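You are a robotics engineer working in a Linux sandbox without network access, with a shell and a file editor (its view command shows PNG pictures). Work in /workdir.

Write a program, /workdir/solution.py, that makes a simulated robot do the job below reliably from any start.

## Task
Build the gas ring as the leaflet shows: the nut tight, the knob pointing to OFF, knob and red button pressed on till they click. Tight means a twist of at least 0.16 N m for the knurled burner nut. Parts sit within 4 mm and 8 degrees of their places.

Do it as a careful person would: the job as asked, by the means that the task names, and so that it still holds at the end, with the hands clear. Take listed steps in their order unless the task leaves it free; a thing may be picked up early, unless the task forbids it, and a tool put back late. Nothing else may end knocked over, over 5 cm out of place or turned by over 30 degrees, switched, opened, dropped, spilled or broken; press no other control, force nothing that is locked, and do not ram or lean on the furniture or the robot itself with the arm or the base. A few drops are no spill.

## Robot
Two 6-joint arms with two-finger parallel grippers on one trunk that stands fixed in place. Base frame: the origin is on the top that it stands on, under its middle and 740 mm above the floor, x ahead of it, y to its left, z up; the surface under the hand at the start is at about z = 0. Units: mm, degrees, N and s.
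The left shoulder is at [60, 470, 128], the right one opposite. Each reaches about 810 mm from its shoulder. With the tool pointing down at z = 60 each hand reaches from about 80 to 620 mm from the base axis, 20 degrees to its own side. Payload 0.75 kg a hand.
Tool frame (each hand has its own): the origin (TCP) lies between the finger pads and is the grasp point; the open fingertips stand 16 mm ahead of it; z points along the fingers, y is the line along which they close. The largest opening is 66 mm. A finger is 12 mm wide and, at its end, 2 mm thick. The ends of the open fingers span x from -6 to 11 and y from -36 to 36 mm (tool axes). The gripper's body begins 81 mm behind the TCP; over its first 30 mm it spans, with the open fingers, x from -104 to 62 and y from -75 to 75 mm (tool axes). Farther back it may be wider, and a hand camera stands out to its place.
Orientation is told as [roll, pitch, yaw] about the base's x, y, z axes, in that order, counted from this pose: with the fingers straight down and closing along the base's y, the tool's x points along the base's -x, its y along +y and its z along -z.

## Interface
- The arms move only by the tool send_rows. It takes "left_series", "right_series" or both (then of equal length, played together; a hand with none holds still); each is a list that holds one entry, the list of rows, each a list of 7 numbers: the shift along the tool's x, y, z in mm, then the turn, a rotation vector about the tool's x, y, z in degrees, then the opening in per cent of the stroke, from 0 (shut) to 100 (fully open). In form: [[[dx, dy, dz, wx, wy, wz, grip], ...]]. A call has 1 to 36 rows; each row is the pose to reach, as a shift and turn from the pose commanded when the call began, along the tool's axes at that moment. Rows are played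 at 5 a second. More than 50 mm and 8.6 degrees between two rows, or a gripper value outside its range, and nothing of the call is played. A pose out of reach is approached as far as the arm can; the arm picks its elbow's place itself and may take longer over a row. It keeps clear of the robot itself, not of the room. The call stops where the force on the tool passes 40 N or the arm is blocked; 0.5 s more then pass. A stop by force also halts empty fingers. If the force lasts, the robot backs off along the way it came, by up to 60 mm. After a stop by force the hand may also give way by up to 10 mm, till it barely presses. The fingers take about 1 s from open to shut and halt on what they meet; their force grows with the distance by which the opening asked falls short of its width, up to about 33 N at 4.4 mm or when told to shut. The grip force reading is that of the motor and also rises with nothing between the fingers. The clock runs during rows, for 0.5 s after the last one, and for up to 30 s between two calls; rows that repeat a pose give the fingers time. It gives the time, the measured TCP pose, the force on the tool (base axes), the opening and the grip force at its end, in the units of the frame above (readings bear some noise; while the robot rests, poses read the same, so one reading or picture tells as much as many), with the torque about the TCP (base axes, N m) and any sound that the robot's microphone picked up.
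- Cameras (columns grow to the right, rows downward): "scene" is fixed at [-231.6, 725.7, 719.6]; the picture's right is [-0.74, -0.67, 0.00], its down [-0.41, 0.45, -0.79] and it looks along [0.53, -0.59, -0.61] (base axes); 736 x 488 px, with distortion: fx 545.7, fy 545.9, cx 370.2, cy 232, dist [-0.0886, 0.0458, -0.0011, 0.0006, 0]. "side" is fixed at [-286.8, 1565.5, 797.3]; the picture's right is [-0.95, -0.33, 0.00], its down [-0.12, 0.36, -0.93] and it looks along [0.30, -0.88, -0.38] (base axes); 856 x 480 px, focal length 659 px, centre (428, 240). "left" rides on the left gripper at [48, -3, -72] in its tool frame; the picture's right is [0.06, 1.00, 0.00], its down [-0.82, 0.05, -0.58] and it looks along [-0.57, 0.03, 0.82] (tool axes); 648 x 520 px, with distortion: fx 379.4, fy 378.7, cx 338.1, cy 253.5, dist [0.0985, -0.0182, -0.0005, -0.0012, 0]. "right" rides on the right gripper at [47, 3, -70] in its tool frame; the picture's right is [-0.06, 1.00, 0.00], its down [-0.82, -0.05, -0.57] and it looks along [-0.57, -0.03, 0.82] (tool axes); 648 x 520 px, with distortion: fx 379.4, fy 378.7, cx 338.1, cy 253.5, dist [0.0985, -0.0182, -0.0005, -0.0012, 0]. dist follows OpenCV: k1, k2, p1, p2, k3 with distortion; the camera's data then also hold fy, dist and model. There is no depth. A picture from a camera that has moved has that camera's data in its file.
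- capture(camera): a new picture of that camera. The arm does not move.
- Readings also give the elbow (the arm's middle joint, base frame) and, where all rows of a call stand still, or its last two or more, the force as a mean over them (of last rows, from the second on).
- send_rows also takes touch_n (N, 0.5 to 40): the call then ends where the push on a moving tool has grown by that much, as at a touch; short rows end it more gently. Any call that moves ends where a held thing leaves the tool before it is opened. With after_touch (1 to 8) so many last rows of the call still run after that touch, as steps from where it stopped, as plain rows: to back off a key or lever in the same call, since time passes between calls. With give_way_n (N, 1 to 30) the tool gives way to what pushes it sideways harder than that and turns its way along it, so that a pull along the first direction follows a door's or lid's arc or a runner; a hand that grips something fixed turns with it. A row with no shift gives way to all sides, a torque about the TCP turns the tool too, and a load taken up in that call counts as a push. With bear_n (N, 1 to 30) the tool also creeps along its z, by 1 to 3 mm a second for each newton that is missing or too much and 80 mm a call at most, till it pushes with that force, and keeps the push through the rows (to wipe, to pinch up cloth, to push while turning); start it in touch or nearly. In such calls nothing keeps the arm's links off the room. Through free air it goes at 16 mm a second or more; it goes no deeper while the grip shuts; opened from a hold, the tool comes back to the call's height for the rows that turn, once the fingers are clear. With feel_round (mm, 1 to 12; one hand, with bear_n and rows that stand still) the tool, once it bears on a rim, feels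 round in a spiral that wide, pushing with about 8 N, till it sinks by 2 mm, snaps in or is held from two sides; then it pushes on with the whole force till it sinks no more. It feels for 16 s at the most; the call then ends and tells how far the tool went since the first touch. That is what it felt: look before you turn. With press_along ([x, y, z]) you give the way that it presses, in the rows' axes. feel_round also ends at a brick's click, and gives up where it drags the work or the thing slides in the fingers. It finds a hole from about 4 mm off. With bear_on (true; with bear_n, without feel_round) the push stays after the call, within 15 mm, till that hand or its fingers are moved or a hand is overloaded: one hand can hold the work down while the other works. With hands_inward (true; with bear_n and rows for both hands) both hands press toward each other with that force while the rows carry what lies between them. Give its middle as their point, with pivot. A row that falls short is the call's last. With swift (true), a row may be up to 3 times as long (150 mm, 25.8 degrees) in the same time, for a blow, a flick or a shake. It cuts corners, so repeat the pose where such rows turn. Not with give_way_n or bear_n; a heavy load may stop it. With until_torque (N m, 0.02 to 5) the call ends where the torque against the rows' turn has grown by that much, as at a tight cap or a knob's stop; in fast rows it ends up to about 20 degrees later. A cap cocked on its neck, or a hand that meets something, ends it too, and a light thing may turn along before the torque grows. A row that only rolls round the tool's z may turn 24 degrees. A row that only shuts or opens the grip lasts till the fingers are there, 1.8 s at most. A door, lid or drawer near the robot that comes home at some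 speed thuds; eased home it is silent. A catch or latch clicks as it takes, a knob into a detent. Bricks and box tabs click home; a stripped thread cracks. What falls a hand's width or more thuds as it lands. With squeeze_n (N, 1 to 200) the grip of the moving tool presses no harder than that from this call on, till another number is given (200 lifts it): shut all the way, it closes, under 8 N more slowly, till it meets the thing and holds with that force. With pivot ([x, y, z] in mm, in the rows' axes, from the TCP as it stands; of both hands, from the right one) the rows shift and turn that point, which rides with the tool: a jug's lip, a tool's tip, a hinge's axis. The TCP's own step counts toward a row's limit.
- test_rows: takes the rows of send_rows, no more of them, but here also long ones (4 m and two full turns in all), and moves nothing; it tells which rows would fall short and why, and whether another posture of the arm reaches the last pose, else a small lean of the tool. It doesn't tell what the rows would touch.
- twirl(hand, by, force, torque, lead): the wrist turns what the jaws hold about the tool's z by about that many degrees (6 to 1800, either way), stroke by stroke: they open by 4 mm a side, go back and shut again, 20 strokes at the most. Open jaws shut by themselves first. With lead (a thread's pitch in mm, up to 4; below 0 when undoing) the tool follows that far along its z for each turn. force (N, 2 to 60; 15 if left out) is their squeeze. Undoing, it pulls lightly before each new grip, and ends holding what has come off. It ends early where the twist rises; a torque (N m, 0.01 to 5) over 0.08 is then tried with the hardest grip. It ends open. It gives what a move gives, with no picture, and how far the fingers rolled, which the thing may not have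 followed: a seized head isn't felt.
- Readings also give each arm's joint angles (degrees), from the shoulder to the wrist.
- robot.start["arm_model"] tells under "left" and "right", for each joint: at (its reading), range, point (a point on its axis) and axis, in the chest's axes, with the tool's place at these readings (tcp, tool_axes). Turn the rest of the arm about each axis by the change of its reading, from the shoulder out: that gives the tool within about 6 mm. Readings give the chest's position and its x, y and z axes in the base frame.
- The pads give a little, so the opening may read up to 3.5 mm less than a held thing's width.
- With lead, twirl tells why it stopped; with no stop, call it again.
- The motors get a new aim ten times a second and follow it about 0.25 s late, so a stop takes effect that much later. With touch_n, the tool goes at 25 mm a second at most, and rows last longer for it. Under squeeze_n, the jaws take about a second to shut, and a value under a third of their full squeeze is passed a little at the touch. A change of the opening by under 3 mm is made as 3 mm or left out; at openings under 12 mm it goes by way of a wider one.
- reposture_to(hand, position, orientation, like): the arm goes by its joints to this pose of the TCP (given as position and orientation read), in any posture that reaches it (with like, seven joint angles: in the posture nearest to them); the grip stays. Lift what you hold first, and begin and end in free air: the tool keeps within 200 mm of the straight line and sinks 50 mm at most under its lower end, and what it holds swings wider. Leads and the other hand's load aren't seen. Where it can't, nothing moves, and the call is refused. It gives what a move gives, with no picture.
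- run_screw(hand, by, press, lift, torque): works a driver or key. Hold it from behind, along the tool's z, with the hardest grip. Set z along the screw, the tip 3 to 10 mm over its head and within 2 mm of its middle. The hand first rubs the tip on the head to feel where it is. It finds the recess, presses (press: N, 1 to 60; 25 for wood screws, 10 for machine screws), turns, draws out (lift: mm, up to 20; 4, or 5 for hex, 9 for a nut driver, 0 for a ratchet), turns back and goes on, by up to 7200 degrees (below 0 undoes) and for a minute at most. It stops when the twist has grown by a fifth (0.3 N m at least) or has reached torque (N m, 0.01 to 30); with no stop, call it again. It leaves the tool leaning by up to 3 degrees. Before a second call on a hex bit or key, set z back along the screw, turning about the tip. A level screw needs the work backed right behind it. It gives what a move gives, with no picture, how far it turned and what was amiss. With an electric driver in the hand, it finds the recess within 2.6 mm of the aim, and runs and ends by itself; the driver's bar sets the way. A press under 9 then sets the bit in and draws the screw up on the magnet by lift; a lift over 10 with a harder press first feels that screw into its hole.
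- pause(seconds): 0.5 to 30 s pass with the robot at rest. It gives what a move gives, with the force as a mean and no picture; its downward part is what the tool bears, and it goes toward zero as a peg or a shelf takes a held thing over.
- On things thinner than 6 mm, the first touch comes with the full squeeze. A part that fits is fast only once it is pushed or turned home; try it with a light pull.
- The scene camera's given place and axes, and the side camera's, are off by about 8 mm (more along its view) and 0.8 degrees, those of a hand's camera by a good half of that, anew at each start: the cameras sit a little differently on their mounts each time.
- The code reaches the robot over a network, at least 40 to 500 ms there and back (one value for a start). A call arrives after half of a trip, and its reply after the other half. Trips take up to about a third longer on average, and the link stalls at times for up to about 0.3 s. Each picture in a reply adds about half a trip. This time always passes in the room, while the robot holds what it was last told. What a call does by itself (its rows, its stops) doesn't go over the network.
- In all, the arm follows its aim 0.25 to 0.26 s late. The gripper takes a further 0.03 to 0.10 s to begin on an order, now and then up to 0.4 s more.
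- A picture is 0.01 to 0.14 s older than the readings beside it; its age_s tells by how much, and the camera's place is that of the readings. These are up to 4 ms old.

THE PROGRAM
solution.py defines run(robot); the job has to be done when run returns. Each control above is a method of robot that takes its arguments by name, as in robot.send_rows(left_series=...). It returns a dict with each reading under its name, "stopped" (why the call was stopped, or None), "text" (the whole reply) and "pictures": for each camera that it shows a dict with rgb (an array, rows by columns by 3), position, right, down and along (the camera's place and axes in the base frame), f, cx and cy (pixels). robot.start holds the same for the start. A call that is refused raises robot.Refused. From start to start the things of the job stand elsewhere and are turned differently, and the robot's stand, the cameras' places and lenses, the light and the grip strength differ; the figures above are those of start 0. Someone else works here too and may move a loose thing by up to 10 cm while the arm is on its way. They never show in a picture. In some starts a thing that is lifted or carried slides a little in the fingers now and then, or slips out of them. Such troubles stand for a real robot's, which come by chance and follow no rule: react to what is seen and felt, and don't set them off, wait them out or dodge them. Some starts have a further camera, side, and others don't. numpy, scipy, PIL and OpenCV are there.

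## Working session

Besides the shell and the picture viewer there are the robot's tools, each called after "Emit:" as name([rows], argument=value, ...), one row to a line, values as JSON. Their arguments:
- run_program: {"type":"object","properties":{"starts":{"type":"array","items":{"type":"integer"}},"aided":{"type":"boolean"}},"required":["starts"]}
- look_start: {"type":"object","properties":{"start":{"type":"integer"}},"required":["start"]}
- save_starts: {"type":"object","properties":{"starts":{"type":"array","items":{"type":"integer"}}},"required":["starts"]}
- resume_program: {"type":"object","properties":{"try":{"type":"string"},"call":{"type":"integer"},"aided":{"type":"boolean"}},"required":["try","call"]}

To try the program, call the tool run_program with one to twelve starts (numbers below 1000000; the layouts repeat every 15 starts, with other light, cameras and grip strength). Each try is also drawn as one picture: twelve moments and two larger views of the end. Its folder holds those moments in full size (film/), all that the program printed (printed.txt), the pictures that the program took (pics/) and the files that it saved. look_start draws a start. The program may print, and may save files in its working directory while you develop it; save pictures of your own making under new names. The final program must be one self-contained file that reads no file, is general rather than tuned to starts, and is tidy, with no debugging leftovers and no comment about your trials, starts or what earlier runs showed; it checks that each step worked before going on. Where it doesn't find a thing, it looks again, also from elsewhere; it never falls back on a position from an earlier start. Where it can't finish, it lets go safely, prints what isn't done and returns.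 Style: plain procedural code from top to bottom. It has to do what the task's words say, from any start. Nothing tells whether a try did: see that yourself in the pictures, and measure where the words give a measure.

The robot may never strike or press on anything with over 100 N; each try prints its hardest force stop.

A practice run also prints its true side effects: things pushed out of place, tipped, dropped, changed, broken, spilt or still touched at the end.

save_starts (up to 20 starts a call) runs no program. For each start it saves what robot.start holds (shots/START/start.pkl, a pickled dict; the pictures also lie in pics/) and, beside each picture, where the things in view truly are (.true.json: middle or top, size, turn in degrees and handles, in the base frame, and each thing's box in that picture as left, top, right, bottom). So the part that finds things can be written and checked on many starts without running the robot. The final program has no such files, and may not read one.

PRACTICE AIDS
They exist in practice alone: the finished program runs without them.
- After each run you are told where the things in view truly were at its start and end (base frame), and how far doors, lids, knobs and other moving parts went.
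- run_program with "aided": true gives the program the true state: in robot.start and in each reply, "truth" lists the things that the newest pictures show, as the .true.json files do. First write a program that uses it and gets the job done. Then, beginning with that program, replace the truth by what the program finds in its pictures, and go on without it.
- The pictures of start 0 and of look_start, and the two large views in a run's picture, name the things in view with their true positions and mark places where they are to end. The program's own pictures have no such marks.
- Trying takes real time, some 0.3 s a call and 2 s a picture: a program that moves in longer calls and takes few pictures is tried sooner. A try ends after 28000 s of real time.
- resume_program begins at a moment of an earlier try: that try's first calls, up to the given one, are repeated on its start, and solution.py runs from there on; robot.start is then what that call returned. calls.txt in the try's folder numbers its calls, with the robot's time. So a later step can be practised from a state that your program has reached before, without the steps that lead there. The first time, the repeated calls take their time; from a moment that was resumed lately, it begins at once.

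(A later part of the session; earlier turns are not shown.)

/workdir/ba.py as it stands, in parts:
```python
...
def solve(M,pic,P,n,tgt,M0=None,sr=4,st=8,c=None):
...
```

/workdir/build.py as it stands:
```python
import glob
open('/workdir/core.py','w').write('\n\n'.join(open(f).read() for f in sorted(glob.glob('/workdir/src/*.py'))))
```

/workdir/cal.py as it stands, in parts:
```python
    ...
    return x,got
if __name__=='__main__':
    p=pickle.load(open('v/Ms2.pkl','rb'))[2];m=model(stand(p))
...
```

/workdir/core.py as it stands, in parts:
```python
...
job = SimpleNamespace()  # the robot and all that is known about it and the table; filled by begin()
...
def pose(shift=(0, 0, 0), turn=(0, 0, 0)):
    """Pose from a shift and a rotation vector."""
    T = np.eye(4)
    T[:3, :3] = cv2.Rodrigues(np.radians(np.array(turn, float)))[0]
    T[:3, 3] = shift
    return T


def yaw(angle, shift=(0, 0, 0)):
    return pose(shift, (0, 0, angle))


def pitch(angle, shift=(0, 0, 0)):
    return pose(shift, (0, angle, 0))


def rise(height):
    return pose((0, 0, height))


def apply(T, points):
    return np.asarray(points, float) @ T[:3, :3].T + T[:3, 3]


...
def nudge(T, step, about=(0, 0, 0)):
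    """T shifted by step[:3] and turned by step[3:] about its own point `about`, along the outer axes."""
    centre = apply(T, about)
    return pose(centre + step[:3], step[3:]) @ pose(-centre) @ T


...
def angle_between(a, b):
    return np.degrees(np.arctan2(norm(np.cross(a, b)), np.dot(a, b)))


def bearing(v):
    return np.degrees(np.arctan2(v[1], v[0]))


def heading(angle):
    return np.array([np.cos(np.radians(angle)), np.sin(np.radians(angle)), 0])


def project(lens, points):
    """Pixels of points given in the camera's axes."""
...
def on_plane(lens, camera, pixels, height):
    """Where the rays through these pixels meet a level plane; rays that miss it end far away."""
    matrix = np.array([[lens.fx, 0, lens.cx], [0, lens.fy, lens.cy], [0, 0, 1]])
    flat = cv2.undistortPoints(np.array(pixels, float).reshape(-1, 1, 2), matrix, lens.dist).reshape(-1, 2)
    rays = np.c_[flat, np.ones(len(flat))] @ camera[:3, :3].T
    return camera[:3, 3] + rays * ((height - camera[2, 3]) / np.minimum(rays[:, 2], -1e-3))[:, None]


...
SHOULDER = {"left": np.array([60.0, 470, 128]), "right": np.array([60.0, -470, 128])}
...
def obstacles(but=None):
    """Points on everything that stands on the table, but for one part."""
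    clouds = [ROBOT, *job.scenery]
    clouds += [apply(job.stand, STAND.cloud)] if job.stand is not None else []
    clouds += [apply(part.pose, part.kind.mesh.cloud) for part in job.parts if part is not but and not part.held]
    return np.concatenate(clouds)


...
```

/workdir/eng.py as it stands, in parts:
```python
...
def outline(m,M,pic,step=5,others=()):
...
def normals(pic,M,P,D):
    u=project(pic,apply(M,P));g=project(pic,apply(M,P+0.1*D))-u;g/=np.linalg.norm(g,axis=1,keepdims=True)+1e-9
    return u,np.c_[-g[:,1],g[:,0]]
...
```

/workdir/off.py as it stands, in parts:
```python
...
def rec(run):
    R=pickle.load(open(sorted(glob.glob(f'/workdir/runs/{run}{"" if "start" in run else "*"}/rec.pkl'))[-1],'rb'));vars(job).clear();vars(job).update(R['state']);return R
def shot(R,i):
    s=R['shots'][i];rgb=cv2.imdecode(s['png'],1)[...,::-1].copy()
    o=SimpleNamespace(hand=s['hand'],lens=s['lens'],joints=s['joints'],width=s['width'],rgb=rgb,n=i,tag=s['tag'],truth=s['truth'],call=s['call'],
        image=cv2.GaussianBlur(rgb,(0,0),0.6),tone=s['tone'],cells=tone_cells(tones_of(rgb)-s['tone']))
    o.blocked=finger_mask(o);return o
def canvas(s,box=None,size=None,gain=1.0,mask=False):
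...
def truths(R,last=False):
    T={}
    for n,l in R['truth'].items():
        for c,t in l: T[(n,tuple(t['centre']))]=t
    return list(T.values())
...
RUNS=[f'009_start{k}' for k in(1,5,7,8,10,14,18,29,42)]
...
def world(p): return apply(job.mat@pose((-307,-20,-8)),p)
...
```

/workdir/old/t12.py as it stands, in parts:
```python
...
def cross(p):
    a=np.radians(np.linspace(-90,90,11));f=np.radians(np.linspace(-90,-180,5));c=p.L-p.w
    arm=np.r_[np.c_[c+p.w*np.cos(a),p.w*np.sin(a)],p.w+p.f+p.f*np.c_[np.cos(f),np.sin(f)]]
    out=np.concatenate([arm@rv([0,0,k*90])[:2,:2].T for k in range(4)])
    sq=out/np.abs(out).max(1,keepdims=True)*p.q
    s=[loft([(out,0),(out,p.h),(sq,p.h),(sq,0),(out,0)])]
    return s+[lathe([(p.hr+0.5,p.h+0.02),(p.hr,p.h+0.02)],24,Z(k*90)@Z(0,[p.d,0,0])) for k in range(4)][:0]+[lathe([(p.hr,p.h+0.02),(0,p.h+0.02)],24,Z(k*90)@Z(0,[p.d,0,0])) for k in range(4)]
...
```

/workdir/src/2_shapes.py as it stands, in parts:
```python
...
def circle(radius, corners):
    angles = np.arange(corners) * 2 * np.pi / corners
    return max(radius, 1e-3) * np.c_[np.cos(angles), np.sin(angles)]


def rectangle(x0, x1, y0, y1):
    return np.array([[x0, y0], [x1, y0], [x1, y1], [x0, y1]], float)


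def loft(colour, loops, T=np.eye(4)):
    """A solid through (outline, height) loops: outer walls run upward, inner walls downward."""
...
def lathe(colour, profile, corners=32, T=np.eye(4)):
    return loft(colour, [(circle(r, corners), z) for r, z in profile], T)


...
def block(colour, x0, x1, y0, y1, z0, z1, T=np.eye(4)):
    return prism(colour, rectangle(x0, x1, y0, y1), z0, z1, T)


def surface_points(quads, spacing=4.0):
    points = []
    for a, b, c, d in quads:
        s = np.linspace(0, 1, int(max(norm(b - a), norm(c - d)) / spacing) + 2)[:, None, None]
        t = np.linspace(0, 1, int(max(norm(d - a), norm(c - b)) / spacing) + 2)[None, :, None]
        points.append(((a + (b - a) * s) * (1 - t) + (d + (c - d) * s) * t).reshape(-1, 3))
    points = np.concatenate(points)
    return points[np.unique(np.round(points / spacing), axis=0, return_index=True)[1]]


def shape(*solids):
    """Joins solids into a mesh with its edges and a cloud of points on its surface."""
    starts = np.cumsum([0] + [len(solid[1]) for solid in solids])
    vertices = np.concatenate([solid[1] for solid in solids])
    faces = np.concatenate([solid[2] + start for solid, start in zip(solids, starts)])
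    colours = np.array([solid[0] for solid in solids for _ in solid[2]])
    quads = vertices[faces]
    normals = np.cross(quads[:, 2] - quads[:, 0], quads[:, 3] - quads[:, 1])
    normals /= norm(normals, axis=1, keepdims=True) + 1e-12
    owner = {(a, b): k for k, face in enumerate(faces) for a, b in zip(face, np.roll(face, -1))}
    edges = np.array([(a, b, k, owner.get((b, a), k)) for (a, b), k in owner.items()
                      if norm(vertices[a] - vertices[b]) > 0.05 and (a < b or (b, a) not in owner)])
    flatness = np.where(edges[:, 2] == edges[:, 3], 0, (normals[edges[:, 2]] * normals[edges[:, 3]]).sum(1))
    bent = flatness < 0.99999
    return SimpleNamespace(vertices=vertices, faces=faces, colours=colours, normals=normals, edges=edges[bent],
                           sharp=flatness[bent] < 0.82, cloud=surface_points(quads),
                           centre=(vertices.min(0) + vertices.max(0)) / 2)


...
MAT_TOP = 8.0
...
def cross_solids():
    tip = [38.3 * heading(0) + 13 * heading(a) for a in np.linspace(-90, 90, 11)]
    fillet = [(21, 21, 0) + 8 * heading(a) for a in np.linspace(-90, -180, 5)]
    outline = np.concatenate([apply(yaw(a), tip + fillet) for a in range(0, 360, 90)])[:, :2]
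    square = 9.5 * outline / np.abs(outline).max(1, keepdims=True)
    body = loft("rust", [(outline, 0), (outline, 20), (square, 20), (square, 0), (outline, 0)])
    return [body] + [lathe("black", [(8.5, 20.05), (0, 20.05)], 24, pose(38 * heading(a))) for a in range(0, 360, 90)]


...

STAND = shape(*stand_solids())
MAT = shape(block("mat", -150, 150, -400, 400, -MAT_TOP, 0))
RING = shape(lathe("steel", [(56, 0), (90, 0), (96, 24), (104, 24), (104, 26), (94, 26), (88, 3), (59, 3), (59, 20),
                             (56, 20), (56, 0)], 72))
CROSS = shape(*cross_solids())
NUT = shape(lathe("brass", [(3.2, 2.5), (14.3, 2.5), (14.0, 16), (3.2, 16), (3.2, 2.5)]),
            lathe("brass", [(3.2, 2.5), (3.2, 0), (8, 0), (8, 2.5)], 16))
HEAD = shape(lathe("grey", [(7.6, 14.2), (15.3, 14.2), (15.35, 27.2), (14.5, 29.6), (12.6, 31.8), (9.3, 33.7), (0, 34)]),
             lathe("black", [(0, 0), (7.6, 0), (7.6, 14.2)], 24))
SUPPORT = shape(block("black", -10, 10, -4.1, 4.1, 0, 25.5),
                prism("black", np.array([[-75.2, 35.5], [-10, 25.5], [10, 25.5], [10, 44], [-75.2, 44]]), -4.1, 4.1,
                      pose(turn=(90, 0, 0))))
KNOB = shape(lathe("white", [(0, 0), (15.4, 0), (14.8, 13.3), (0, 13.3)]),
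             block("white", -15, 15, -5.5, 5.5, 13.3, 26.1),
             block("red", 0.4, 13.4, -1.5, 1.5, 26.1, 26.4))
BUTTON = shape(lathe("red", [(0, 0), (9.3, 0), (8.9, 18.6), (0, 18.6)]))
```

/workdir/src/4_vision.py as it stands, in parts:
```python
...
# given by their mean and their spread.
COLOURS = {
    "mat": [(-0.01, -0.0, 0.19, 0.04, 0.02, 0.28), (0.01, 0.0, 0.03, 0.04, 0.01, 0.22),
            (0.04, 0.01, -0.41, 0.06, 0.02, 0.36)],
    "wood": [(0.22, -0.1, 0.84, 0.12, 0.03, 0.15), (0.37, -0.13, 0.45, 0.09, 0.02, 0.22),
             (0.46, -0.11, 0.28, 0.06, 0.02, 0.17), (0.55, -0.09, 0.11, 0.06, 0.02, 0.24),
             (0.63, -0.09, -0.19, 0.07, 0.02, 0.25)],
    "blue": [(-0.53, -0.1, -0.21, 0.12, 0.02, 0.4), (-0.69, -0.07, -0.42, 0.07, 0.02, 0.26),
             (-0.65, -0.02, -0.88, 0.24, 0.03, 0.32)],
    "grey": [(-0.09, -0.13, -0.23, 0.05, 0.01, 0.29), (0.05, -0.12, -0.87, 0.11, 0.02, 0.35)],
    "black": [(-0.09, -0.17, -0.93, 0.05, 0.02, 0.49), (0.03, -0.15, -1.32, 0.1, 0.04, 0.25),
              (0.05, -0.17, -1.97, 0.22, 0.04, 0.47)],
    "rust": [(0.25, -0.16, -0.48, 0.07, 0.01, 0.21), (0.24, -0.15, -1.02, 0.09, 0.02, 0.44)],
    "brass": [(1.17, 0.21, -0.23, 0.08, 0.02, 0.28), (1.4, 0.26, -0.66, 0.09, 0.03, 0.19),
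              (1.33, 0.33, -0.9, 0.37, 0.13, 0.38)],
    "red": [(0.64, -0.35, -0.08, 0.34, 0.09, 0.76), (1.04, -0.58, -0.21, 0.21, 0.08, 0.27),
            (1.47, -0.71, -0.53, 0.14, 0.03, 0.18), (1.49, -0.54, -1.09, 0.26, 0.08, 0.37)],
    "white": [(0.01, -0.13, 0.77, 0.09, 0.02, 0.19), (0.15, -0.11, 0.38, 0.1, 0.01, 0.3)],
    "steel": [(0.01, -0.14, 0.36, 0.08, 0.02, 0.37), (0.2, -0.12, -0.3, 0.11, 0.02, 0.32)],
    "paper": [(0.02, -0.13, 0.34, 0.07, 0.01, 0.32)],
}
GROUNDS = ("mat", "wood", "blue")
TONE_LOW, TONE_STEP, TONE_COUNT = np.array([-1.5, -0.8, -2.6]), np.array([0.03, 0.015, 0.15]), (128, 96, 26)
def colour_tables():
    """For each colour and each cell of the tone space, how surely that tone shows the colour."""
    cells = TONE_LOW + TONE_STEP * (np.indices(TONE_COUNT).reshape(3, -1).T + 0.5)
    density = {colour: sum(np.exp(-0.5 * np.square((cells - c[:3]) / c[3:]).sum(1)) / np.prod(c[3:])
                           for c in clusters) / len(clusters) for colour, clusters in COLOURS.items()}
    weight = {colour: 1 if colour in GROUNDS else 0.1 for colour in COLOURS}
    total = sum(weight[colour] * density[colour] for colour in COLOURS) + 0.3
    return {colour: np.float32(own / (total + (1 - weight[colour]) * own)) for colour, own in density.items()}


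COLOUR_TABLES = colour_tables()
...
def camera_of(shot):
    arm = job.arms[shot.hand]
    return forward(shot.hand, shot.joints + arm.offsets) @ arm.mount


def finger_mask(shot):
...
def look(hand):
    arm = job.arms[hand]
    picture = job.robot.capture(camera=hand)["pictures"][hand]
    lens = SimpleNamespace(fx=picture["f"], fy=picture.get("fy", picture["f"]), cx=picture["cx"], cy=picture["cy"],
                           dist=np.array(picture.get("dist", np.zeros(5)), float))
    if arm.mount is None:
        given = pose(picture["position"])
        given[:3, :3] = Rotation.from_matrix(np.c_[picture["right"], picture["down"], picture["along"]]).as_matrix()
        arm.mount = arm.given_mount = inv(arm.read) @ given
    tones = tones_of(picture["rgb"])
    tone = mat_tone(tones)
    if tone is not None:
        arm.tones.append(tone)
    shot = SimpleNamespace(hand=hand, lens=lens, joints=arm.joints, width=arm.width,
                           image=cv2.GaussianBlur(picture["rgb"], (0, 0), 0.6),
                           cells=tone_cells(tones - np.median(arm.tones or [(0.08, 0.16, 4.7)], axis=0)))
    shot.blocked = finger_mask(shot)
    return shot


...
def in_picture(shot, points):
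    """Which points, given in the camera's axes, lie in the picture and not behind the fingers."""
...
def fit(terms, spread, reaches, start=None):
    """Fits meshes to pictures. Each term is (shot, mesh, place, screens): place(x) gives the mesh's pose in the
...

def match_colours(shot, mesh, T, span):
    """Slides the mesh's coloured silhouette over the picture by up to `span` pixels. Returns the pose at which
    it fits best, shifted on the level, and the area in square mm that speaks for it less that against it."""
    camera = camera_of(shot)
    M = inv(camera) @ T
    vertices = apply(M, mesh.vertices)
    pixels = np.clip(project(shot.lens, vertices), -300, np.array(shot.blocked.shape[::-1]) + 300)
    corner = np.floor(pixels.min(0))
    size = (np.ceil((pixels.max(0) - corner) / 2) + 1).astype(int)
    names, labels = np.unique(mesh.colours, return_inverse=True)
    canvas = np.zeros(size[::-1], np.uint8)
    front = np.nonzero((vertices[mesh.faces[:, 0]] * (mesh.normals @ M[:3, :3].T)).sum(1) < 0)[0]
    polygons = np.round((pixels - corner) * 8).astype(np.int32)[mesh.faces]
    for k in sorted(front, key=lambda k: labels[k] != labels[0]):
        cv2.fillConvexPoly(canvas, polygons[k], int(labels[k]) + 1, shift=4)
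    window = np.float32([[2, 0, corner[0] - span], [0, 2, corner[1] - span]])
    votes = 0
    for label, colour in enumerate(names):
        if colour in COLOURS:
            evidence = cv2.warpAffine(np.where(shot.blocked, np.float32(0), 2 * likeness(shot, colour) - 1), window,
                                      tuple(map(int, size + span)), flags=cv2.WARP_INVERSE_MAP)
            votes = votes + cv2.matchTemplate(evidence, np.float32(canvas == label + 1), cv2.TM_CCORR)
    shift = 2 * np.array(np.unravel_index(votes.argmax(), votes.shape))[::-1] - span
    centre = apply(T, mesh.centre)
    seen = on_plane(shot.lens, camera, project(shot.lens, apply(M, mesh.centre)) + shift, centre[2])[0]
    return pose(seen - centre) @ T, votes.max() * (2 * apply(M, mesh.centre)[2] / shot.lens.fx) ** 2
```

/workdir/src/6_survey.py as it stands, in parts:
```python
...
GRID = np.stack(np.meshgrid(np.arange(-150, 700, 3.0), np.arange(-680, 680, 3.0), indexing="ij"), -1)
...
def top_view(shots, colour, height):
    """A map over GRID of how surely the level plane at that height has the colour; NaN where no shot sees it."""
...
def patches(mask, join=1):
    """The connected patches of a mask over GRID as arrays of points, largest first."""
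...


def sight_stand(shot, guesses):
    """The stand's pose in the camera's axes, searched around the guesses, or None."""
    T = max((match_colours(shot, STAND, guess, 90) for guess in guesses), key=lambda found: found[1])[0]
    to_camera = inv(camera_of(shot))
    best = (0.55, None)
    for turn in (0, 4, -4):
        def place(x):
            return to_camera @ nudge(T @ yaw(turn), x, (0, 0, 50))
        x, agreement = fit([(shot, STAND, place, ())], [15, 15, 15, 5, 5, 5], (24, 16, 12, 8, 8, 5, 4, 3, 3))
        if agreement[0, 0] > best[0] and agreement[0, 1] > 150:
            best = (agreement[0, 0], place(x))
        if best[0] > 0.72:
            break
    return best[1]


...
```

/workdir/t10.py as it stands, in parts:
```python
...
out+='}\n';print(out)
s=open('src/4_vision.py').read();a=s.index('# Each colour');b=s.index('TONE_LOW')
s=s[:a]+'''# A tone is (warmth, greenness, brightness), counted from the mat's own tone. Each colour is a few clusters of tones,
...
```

View /workdir/v/a.png

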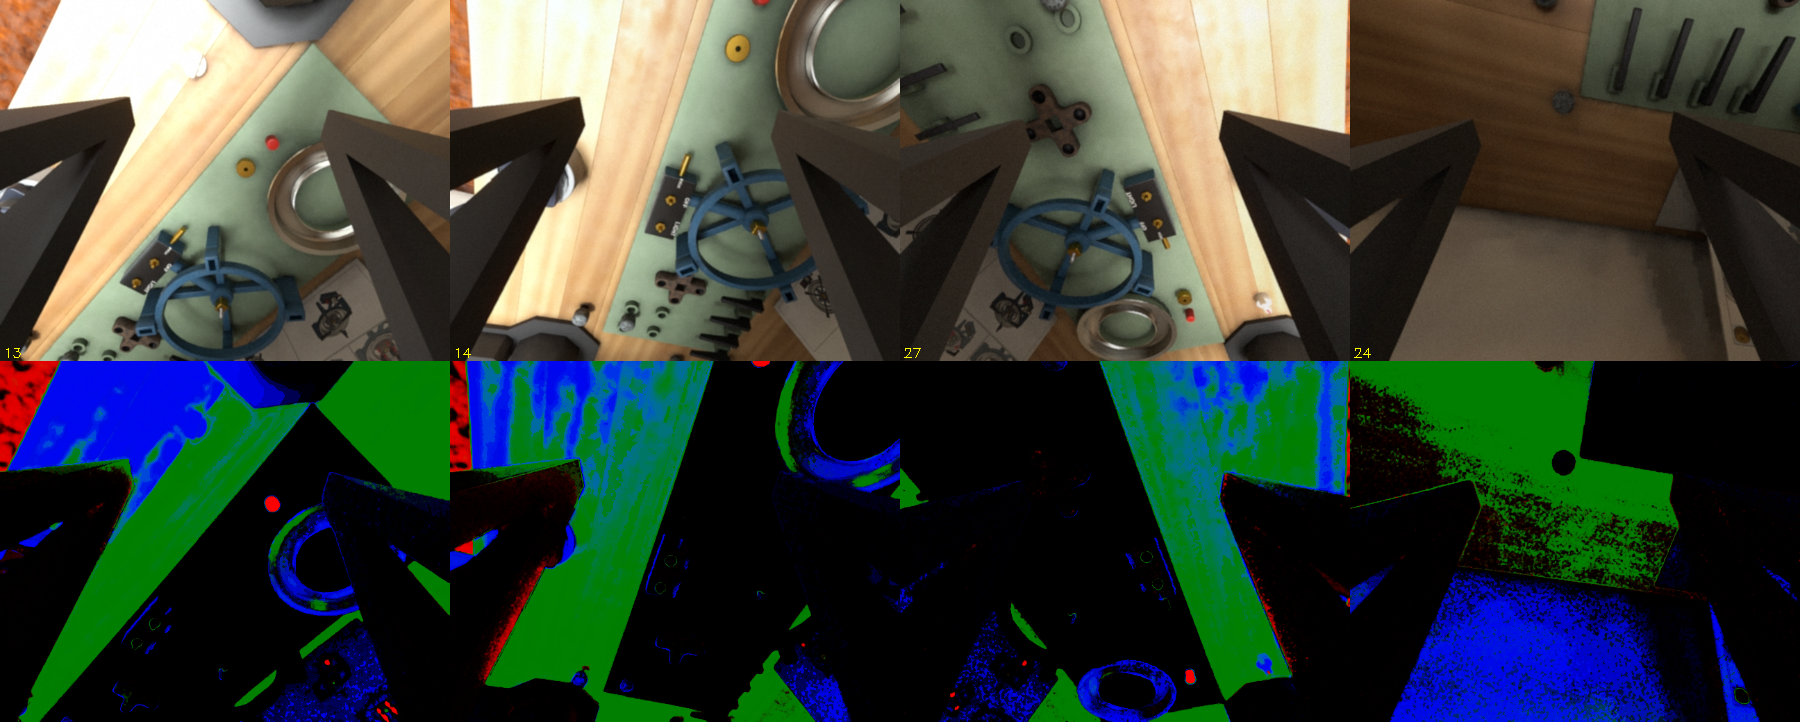

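```bash
cd /workdir; export OMP_NUM_THREADS=1; python - <<'E'
s=open('src/4_vision.py').read()
a=s.index('COLOURS = {');b=s.index('GROUNDS =')
s=s[:a]+'''COLOURS = {
    "mat": [(0.0, 0.0, 0.1, 0.04, 0.015, 0.45), (0.05, 0.01, -0.5, 0.07, 0.025, 0.5)],
    "wood": [(0.24, -0.1, 0.85, 0.12, 0.03, 0.17), (0.38, -0.125, 0.45, 0.09, 0.02, 0.22),
             (0.5, -0.1, 0.2, 0.07, 0.02, 0.25), (0.62, -0.09, -0.15, 0.08, 0.02, 0.3),
             (0.8, -0.06, -0.7, 0.12, 0.03, 0.4)],
    "blue": [(-0.53, -0.1, -0.2, 0.12, 0.025, 0.45), (-0.69, -0.07, -0.4, 0.08, 0.02, 0.35),
             (-0.65, -0.02, -0.9, 0.24, 0.03, 0.5)],
    "grey": [(-0.09, -0.13, -0.25, 0.06, 0.015, 0.45), (0.05, -0.125, -0.9, 0.11, 0.022, 0.5)],
    "black": [(-0.09, -0.17, -0.9, 0.06, 0.02, 0.55), (0.03, -0.15, -1.3, 0.1, 0.04, 0.4),
              (0.05, -0.17, -2.0, 0.2, 0.04, 0.5)],
    "rust": [(0.25, -0.16, -0.45, 0.08, 0.015, 0.4), (0.26, -0.15, -1.1, 0.1, 0.025, 0.5)],
    "brass": [(0.8, 0.16, 0.3, 0.2, 0.05, 0.4), (1.2, 0.22, -0.3, 0.15, 0.04, 0.4), (1.35, 0.32, -0.9, 0.37, 0.12, 0.5)],
    "red": [(0.6, -0.37, 0.0, 0.28, 0.07, 0.7), (1.05, -0.58, -0.2, 0.21, 0.08, 0.4),
            (1.47, -0.7, -0.5, 0.2, 0.05, 0.4), (1.5, -0.54, -1.1, 0.26, 0.08, 0.5)],
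    "white": [(0.01, -0.13, 0.7, 0.09, 0.02, 0.25), (0.15, -0.115, 0.25, 0.1, 0.015, 0.4)],
    "steel": [(0.01, -0.14, 0.3, 0.08, 0.02, 0.5), (0.2, -0.12, -0.35, 0.11, 0.02, 0.5)],
}
'''+s[b:]
s=s.replace('''    return {colour: np.float32(own / (total + (1 - weight[colour]) * own)) for colour, own in density.items()}
''','''    burnt_out = {"white": 0.5, "wood": 0.6, "steel": 0.5}
    return {colour: np.float32(np.r_[own / (total + (1 - weight[colour]) * own), burnt_out.get(colour, 0)])
            for colour, own in density.items()}
''').replace('that tone shows the colour."""','that tone shows the colour; the last entry\n    stands for burnt-out pixels."""')
s=s.replace('''    shot.blocked = finger_mask(shot)
''','''    shot.cells[shot.image.min(2) > 225] = -1
    shot.blocked = finger_mask(shot)
''')
a=s.index('def match_colours(')
s=s[:a]+'''def match_colours(shot, mesh, T, span):
    """Slides the mesh's coloured silhouette over the picture by up to `span` pixels. Returns the pixel of its
    centre where it fits best, the area in square mm that speaks for it less that against it, and its whole area."""
    M = inv(camera_of(shot)) @ T
    vertices, centre = apply(M, mesh.vertices), apply(M, mesh.centre)
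    pixels = np.clip(project(shot.lens, vertices), -300, np.array(shot.blocked.shape[::-1]) + 300)
    corner = np.floor(pixels.min(0)).astype(int)
    size = (np.ceil((pixels.max(0) - corner) / 2) + 1).astype(int)
    names, labels = np.unique(mesh.colours, return_inverse=True)
    quads, canvas = vertices[mesh.faces], np.zeros(size[::-1], np.uint8)
    front = np.nonzero((quads[:, 0] * (mesh.normals @ M[:3, :3].T)).sum(1) < 0)[0]
    polygons = np.round((pixels - corner) * 8).astype(np.int32)[mesh.faces]
    for k in front[np.argsort(-norm(quads[front].mean(1), axis=1) + 100 * mesh.painted[front])]:
        cv2.fillConvexPoly(canvas, polygons[k], int(labels[k]) + 1, shift=4)
    wanted = [corner[k] - span + 2 * np.arange(size[k] + span) for k in (1, 0)]
    window = np.ix_(*(np.clip(wanted[k], 0, shot.blocked.shape[k] - 1) for k in (0, 1)))
    shown = ~shot.blocked[window] & (window[0] == wanted[0][:, None]) & (window[1] == wanted[1])
    votes = sum(cv2.matchTemplate((2 * COLOUR_TABLES[colour][shot.cells[window]] - 1) * shown,
                                  np.float32(canvas == label + 1), cv2.TM_CCORR)
                for label, colour in enumerate(names) if colour in COLOURS)
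    shift = 2 * np.array(np.unravel_index(votes.argmax(), votes.shape))[::-1] - span
    cell = (2 * centre[2] / shot.lens.fx) ** 2
    return project(shot.lens, centre) + shift, votes.max() * cell, np.count_nonzero(canvas) * cell


def slide_to_colours(shots, mesh, T, span, height_spread=1.0):
    """T shifted to where the shots show the mesh's colours, and how much of them it covers."""
    centre = apply(T, mesh.centre)
    normal = np.diag([1e-4, 1e-4, height_spread ** -2])
    target, total = normal @ centre, 0
    for shot in shots:
        camera = camera_of(shot)
        reach = int(span * shot.lens.fx / norm(centre - camera[:3, 3]) / 2) * 2
        pixel, votes, area = match_colours(shot, mesh, T, reach)
        ray = on_plane(shot.lens, camera, pixel, 0)[0] - camera[:3, 3]
        across = (np.eye(3) - np.outer(ray, ray) / ray.dot(ray)) * np.clip(votes / area, 0.01, 1) ** 2
        normal, target, total = normal + across, target + across @ camera[:3, 3], total + votes
    return pose(np.linalg.solve(normal, target) - centre) @ T, total / len(shots)
'''
open('src/4_vision.py','w').write(s)
s=open('src/2_shapes.py').read()
s=s.replace('''                           centre=(vertices''','''                           painted=np.concatenate([[len(f) <= len(v) / 2] * len(f) for _, v, f in solids]) & (
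                                   np.abs(normals[:, 2]) > 0.99),
                           centre=(vertices''')
s=s.replace('''block("red", 0.4, 13.4, -1.5, 1.5, 26.1, 26.4))''','''spot("red", rectangle(0.4, 13.4, -1.5, 1.5), pose((0, 0, 26.4))), BORE)''')
s=s.replace('''(8.9, 18.6), (0, 18.6)]))''','''(8.9, 18.6), (0, 18.6)]), BORE)''')
s=s.replace('''STAND = shape(''','''BORE = spot("black", circle(3, 12), pitch(180, (0, 0, -0.05)))
STAND = shape(''')
s=s.replace('''[lathe("black", [(8.5, 20.05), (0, 20.05)], 24, pose(38 * heading(a))) for a in range(0, 360, 90)]''','''[spot("black", circle(8.5, 24), yaw(a) @ pose((38, 0, 20.05))) for a in range(0, 360, 90)]''')
s=s.replace('''def surface_points(''','''def spot(colour, outline, T):
    """A flat mark that faces along the z of T."""
    return loft(colour, [(outline, 0), (outline.mean(0) + (outline - outline.mean(0)) * 1e-4, 0)], T)


def surface_points(''')
s=s.replace('''                           painted=np.concatenate([[len(f) <= len(v) / 2] * len(f) for _, v, f in solids]) & (
                                   np.abs(normals[:, 2]) > 0.99),
                           centre=(vertices''','''                           painted=np.concatenate([[np.ptp(v[:, 2]) < 1e-6] * len(f) for _, v, f in solids]),
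                           centre=(vertices''')
open('src/2_shapes.py','w').write(s)
s=open('src/6_survey.py').read()
s=s.replace("T = max((match_colours(shot, STAND, guess, 90) for guess in guesses)","T = max((slide_to_colours([shot], STAND, guess, 70) for guess in guesses)")
open('src/6_survey.py','w').write(s)
s=open('off.py').read().replace("    o.blocked=finger_mask(o)","    o.cells[o.image.min(2)>225]=-1;o.blocked=finger_mask(o)");open('off.py','w').write(s)
E
cat > src/7_parts.py <<'E'
# ---------------------------------------------------------------- finding the parts

UPRIGHT, INVERTED, LYING = np.eye(4), pitch(180), pitch(90)
ON_ITS_SIDES = [pose(turn=(90, 0, 0)), pose(turn=(-90, 0, 0))]


def kind_of_part(name, mesh, colours, count, radii, symmetry, rests):
    """radii: the part's ring seen from above; symmetry: the turn after which it looks the same, 0 for any."""
    return SimpleNamespace(**locals())


DRIP_RING = kind_of_part("drip ring", RING, ["steel"], 1, (58, 104), 0, [UPRIGHT, INVERTED])
BURNER_CROSS = kind_of_part("cross", CROSS, ["rust"], 1, (0, 40), 90, [UPRIGHT, INVERTED])
BURNER_NUT = kind_of_part("nut", NUT, ["brass"], 1, (0, 14), 0, [UPRIGHT, INVERTED, LYING])
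BURNER_HEAD = kind_of_part("head", HEAD, ["grey", "black"], 4, (0, 16), 0, [UPRIGHT, INVERTED, LYING])
PAN_SUPPORT = kind_of_part("support", SUPPORT, ["black"], 4, (0, 11), 360, [UPRIGHT] + ON_ITS_SIDES)
GAS_KNOB = kind_of_part("knob", KNOB, ["white"], 1, (0, 16), 360, [UPRIGHT, INVERTED] + ON_ITS_SIDES)
RED_BUTTON = kind_of_part("button", BUTTON, ["red"], 1, (0, 10), 0, [UPRIGHT, INVERTED, LYING])
KINDS = [DRIP_RING, BURNER_CROSS, PAN_SUPPORT, BURNER_NUT, RED_BUTTON, GAS_KNOB, BURNER_HEAD]


def off_the_mat(points):
    """How far points lie outside the mat along its x and its y; below zero is inside."""
    return np.abs(apply(inv(job.mat), points)[..., :2]) - MAT.vertices[:, :2].max(0)


def set_down(mesh, turned, place):
    """The mesh, turned so, resting on the mat or the table with its centre over the place."""
    T = pose(np.r_[place[:2], 0] - apply(turned, mesh.centre)) @ turned
    points = apply(T, mesh.cloud)
    return rise(np.max(np.where(off_the_mat(points).max(1) < 0, MAT_TOP, 0) - points[:, 2])) @ T


def resting_ways(kind, place):
    """The ways in which a part may lie at a place, as (rest, lean, turn) with the turn being the whole one."""
    leans = [np.eye(4)]
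    outside = off_the_mat(np.r_[place[:2], 0])
    for axis in (0, 1):
        if abs(outside[axis]) < kind.radii[1] + 8 and outside[1 - axis] < 10:
            outward = job.mat[:3, axis] * np.sign((np.r_[place[:2], 0] - job.mat[:3, 3]) @ job.mat[:3, axis])
            steepest = np.degrees(np.arctan2(MAT_TOP, 0.8 * kind.radii[1]))
            leans += [pose(turn=np.cross((0, 0, 1), outward) * steepest * share) for share in (0.55, 1)]
    for number, rest in enumerate(kind.rests):
        period = kind.symmetry if abs(rest[2, 2]) > 0.9 else 360
        for lean in leans if number == 0 else leans[:1]:
            yield [lean @ yaw(angle) @ rest for angle in np.arange(0, max(period, 1), 12)]


def screens_for(shot, but):
    """The things of known pose that may hide a part in a shot."""
    to_camera = inv(camera_of(shot))
    return [(STAND, to_camera @ job.stand)] + [(part.kind.mesh, to_camera @ part.pose) for part in job.parts
                                               if part.placed and part is not but]


def fit_part(kind, shots, T, spread, reaches=(10, 8, 5, 4, 3, 2.5), but=None):
    """Fits a part near T to the shots. Returns its pose, the share of its edges that agree, and the colour votes."""
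    mesh = kind.mesh
    terms = [(shot, mesh, lambda x, M=inv(camera_of(shot)): M @ nudge(T, x, mesh.centre), screens_for(shot, but))
             for shot in shots]
    x, agreement = fit(terms, spread, reaches)
    T = nudge(T, x, mesh.centre)
    votes, area = np.mean([match_colours(shot, mesh, T, 0)[1:] for shot in shots], axis=0)
    share = agreement[:, 0] @ agreement[:, 1] / (agreement[:, 1].sum() + 5)
    return SimpleNamespace(pose=T, agreement=share, votes=votes, fill=votes / area)


def measure(kind, shots, place, span=25, but=None):
    """The best pose of a part of this kind near a place, among all the ways it may lie, or None."""
    found = []
    for number, turns in enumerate(resting_ways(kind, place)):
        tries = [slide_to_colours(shots, kind.mesh, set_down(kind.mesh, turned, place), span, 8) for turned in turns]
        for T, votes in sorted(tries, key=lambda t: -t[1])[:3]:
            if votes > 0.7 * max([best.votes for best in found], default=0):
                found.append(fit_part(kind, shots, T, [5, 5, 4, 4, 4, 8], but=but))
                found[-1].bias = 0.05 * (number == 0)
    most = max([1.0] + [each.votes for each in found])
    best = max(found, key=lambda each: each.votes / most + each.agreement + each.bias, default=None)
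    return best if best and best.agreement > 0.4 and best.fill > 0.15 else None


def best_shots(shots, point, count=3):
    """The nearest shots that show a point and its surroundings."""
    around = np.array([point + 14 * heading(angle) for angle in range(0, 360, 90)])
    seeing = [shot for shot in shots if in_picture(shot, apply(inv(camera_of(shot)), around)).all()]
    return sorted(seeing, key=lambda shot: norm(camera_of(shot)[:3, 3] - point))[:count]


def likely_places(kind, shots, height):
    """Places where the shots show something of the kind's colour and size at that height, best first."""
    colour = np.nan_to_num(np.fmax.reduce([top_view(shots, name, height) for name in kind.colours]))
    inner, outer = kind.radii
    distance = 3 * norm(np.indices((81, 81)) - 40, axis=0)
    on, around = (distance >= inner) & (distance <= outer), (distance > outer + 3) & (distance < outer + 14)
    response = cv2.filter2D(np.float32(colour), -1, np.float32(on / on.sum() - 0.8 * around / around.sum()))
    peaks = (response == cv2.dilate(response, np.ones((9, 9), np.uint8))) & (response > 0.08) & job.table
    return [np.r_[place, height] for place in GRID[peaks][np.argsort(-response[peaks])]]


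def taken(point, margin=6):
    """Whether a point lies on the stand or on a part whose pose is known."""
    clouds = [apply(job.stand, STAND.cloud)] + [apply(part.pose, part.kind.mesh.cloud) for part in job.parts]
    return norm(np.concatenate(clouds) - point, axis=1).min() < margin


def take_stock(shots, kinds=KINDS):
    """Adds the parts that the shots show to those that are known."""
    for kind in kinds:
        height = MAT_TOP / 2 + 0.8 * kind.mesh.vertices[:, 2].max()
        for place in likely_places(kind, shots, height)[:25]:
            if sum(part.kind is kind for part in job.parts) == kind.count:
                break
            seeing = best_shots(shots, place)
            found = measure(kind, seeing, place, 45 if kind is PAN_SUPPORT else 15) if seeing and not taken(place, 14) else None
            if found and not any(norm(apply(found.pose, kind.mesh.centre) - apply(part.pose, part.kind.mesh.centre)) < 18 for part in job.parts):
                job.parts.append(SimpleNamespace(kind=kind, pose=found.pose, held=False, placed=False, found=found))


def map_table(shots):
    """Marks the free table top and enters the leaflet, the wall and the mat's holders as obstacles."""
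    ground = np.nan_to_num(top_view(shots, "wood", 0)) + np.nan_to_num(top_view(shots, "mat", MAT_TOP))
    top = np.concatenate([patch for patch in patches(ground > 0.5) if len(patch) > 1000])
    near, far = np.percentile(top[:, 0], [0.2, 99.8])
    job.table = (GRID[..., 0] > near) & (GRID[..., 0] < far)
    for x, y, radius in [(0, 0, 55)] + [(x, y, 108) for x, y, _ in SHOULDER.values()]:
        job.table &= norm(GRID - (x, y), axis=2) > radius
    job.scenery = [shape(block("other", far, far + 1, -700, 700, 0, 400)).cloud[::40]]
    behind = job.table & (off_the_mat(np.dstack([GRID, ground]))[..., 0] > 0) & (GRID[..., 0] > job.mat[0, 3])
    paper = patches(behind & (np.fmax(top_view(shots, "white", 0), top_view(shots, "steel", 0)) > 0.5) & (ground < 0.3))
    if paper and len(paper[0]) > 1500:
        foot = np.percentile(paper[0][:, 0], 0.5)
        sides = np.percentile(paper[0][paper[0][:, 0] < foot + 25, 1], [0, 100])
        job.scenery.append(shape(block("other", 0, 1, *sides, 0, 330, pitch(35, (foot, 0, 0)))).cloud[::8])
        job.table &= ~((GRID[..., 0] > foot) & (np.abs(GRID[..., 1] - sides.mean()) < np.ptp(sides) / 2 + 10))
        job.leaflet = (foot, sides, near, far)
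E
python build.py; cat > t13.py <<'E'
from off import *
import time
def report(R,parts):
    out=[];th=[t for t in truths(R) if t['name'].split()[-1] in [k.name.split()[-1] for k in KINDS]];used=set()
    for p in parts:
        c=apply(p.pose,p.kind.mesh.centre);o=[(norm(world(t['centre'])-c),j) for j,t in enumerate(th) if t['name'].endswith(p.kind.name)];d,j=min(o);t=th[j];tl=angle_between(p.pose[:3,2],(0,0,1))
        dy=(bearing(p.pose[:3,0])-t['yaw']+45)%90-45 if p.kind.symmetry else 0
        if d<15: used.add(j)
        if d>5 or abs(tl-t['tilt'])>7 or abs(dy)>5 or p.found.agreement<0.5 or p.found.fill<0.35: out.append(f"{p.kind.name}{c.round()} d{d:.0f} tilt{tl:.0f}/{t['tilt']} dy{dy:.0f} a{p.found.agreement:.2f} f{p.found.fill:.2f}")
    return out,[(t['name'],t['centre']) for j,t in enumerate(th) if j not in used]
if __name__=='__main__':
  for run in RUNS:
    R=rec(run);S=[shot(R,i) for i in range(2,28)];job.parts=[];t=time.time();job.leaflet=0;map_table(S);take_stock(S)
    print(run,round(time.time()-t),np.hstack(job.leaflet).round() if job.leaflet else None,[t['centre'] for t in truths(R) if 'leaf' in t['name']],*report(R,job.parts))
E
python t13.py
```

```text
009_start1 16 [ 492. -170.  262.  -96.  699.] [[581.0, 36.0, 133.0]] ['drip ring[343. 288.  22.] d2 tilt1/0 dy0 a0.74 f0.27', 'support[ -51. -436.    0.] d459 tilt99/3 dy6 a0.49 f0.65', 'support[-67. 446.  24.] d759 tilt2/3 dy21 a0.48 f0.68', 'head[ 313. -340.   26.] d2 tilt2/0 dy0 a0.90 f0.16', 'head[ 520. -261.   16.] d2 tilt179/180 dy0 a0.78 f0.24'] [('pan support', [388.0, -160.0, 28.0]), ('pan support', [388.0, -218.0, 29.0]), ('pan support', [388.0, -276.0, 29.0]), ('pan support', [388.0, -334.0, 29.0])]
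009_start5 18 [ 483. -218.  205. -102.  696.] [[570.0, -8.0, 133.0]] ['support[-70. 456.   6.] d771 tilt92/3 dy2 a0.47 f0.15', 'support[ -42. -478.    4.] d462 tilt91/3 dy-32 a0.61 f0.24', 'head[ 242. -190.   26.] d1 tilt1/0 dy0 a0.89 f0.25', 'head[ 123. -325.   27.] d10 tilt5/0 dy0 a0.64 f0.41', 'head[ 139. -158.    8.] d7 tilt1/90 dy0 a0.66 f0.29'] [('steel drip ring', [342.0, 285.0, 21.0]), ('pan support', [388.0, -160.0, 28.0]), ('pan support', [388.0, -218.0, 29.0]), ('pan support', [388.0, -276.0, 29.0]), ('pan support', [388.0, -334.0, 29.0]), ('igniter button', [299.0, 151.0, 18.0])]
009_start8 15 [ 474. -161.  262. -108.  690.] [[574.0, 51.0, 133.0]] ['drip ring[335. 285.  23.] d2 tilt1/0 dy0 a0.72 f0.23', 'support[ 384. -278.   27.] d2 tilt2/3 dy0 a0.79 f0.19', 'support[-85. 449.  22.] d769 tilt2/3 dy31 a0.43 f0.79', 'knob[140. 294.  19.] d2 tilt19/22 dy-6 a0.81 f0.57', 'head[ 288. -382.   27.] d3 tilt2/0 dy0 a0.89 f0.19'] [('pan support', [388.0, -160.0, 28.0]), ('pan support', [388.0, -218.0, 29.0]), ('pan support', [388.0, -334.0, 29.0])]
009_start10 14 [ 495. -110.  310.  -96.  699.] [[580.0, 105.0, 133.0]] ['drip ring[348. 283.  22.] d2 tilt1/0 dy0 a0.67 f0.26', 'support[ -28. -377.   25.] d419 tilt3/3 dy-41 a0.41 f0.56', 'support[ -50. -472.    4.] d460 tilt89/3 dy6 a0.50 f0.79', 'support[ -77. -456.    2.] d482 tilt89/3 dy5 a0.55 f0.76', 'support[-58. 444.  26.] d755 tilt2/3 dy21 a0.50 f0.67'] [('pan support', [388.0, -160.0, 28.0]), ('pan support', [388.0, -218.0, 29.0]), ('pan support', [388.0, -276.0, 29.0]), ('pan support', [388.0, -334.0, 29.0])]
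009_start14 14 [ 489. -191.  232. -102.  696.] [[580.0, 16.0, 133.0]] ['drip ring[340. 288.  22.] d2 tilt1/0 dy0 a0.68 f0.30', 'support[-31. 620.  16.] d884 tilt1/4 dy24 a0.43 f0.46', 'support[ -77. -451.   -8.] d483 tilt97/3 dy8 a0.52 f0.50', 'support[-56. 422.  30.] d730 tilt3/4 dy39 a0.43 f0.51', 'support[ -63. -461.   20.] d471 tilt3/3 dy-18 a0.46 f0.53', 'knob[-105.  313.   13.] d160 tilt91/0 dy-21 a0.42 f0.75', 'head[ 107. -317.   19.] d2 tilt2/0 dy0 a0.82 f0.28', 'head[ 24. 628.  21.] d941 tilt1/0 dy0 a0.50 f0.76'] [('burner head', [347.0, -438.0, 17.0]), ('pan support', [388.0, -160.0, 28.0]), ('pan support', [388.0, -218.0, 29.0]), ('pan support', [388.0, -276.0, 29.0]), ('pan support', [388.0, -334.0, 29.0]), ('knurled burner nut', [190.0, 174.0, 16.0]), ('gas knob', [56.0, 304.0, 13.0])]
009_start18 16 [ 486. -191.  229. -105.  693.] [[580.0, 20.0, 133.0]] ['support[ 386. -276.   29.] d1 tilt3/3 dy0 a0.77 f0.16', 'support[ -69. -440.   -4.] d470 tilt98/3 dy3 a0.51 f0.62'] [('steel drip ring', [309.0, 362.0, 21.0]), ('pan support', [388.0, -160.0, 28.0]), ('pan support', [388.0, -218.0, 29.0]), ('pan support', [388.0, -334.0, 29.0])]
009_start29 17 [ 489. -191.  235. -147.  696.] [[580.0, 16.0, 133.0]] ['cross[ 269. -173.   19.] d1 tilt1/0 dy0 a0.89 f0.33', 'knob[267. 301.  19.] d214 tilt88/0 dy-21 a0.51 f0.53', 'head[ 199. -297.   26.] d2 tilt1/0 dy0 a0.66 f0.28', 'head[ 12. 631.  24.] d946 tilt90/0 dy0 a0.44 f0.73', 'head[ 106. -318.   27.] d10 tilt5/0 dy0 a0.46 f0.20'] [('steel drip ring', [342.0, 285.0, 21.0]), ('burner head', [347.0, -438.0, 17.0]), ('pan support', [388.0, -160.0, 28.0]), ('pan support', [388.0, -218.0, 29.0]), ('pan support', [388.0, -276.0, 29.0]), ('pan support', [388.0, -334.0, 29.0]), ('gas knob', [56.0, 304.0, 13.0])]
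009_start42 18 [ 486. -188.  238. -102.  696.] [[580.0, 20.0, 133.0]] ['drip ring[337. 378.  22.] d2 tilt0/0 dy0 a0.68 f0.23', 'support[-85. 447.  -1.] d769 tilt91/3 dy11 a0.67 f0.47', 'support[-68. 637.  -1.] d917 tilt86/3 dy16 a0.50 f0.81', 'support[  -6. -372.   18.] d395 tilt1/3 dy-15 a0.45 f0.42', 'support[ 385. -217.   27.] d3 tilt5/3 dy0 a0.77 f0.20', 'head[ 106. -286.   17.] d1 tilt1/0 dy0 a0.95 f0.22'] [('pan support', [388.0, -160.0, 28.0]), ('pan support', [388.0, -276.0, 29.0]), ('pan support', [388.0, -334.0, 29.0])]
```

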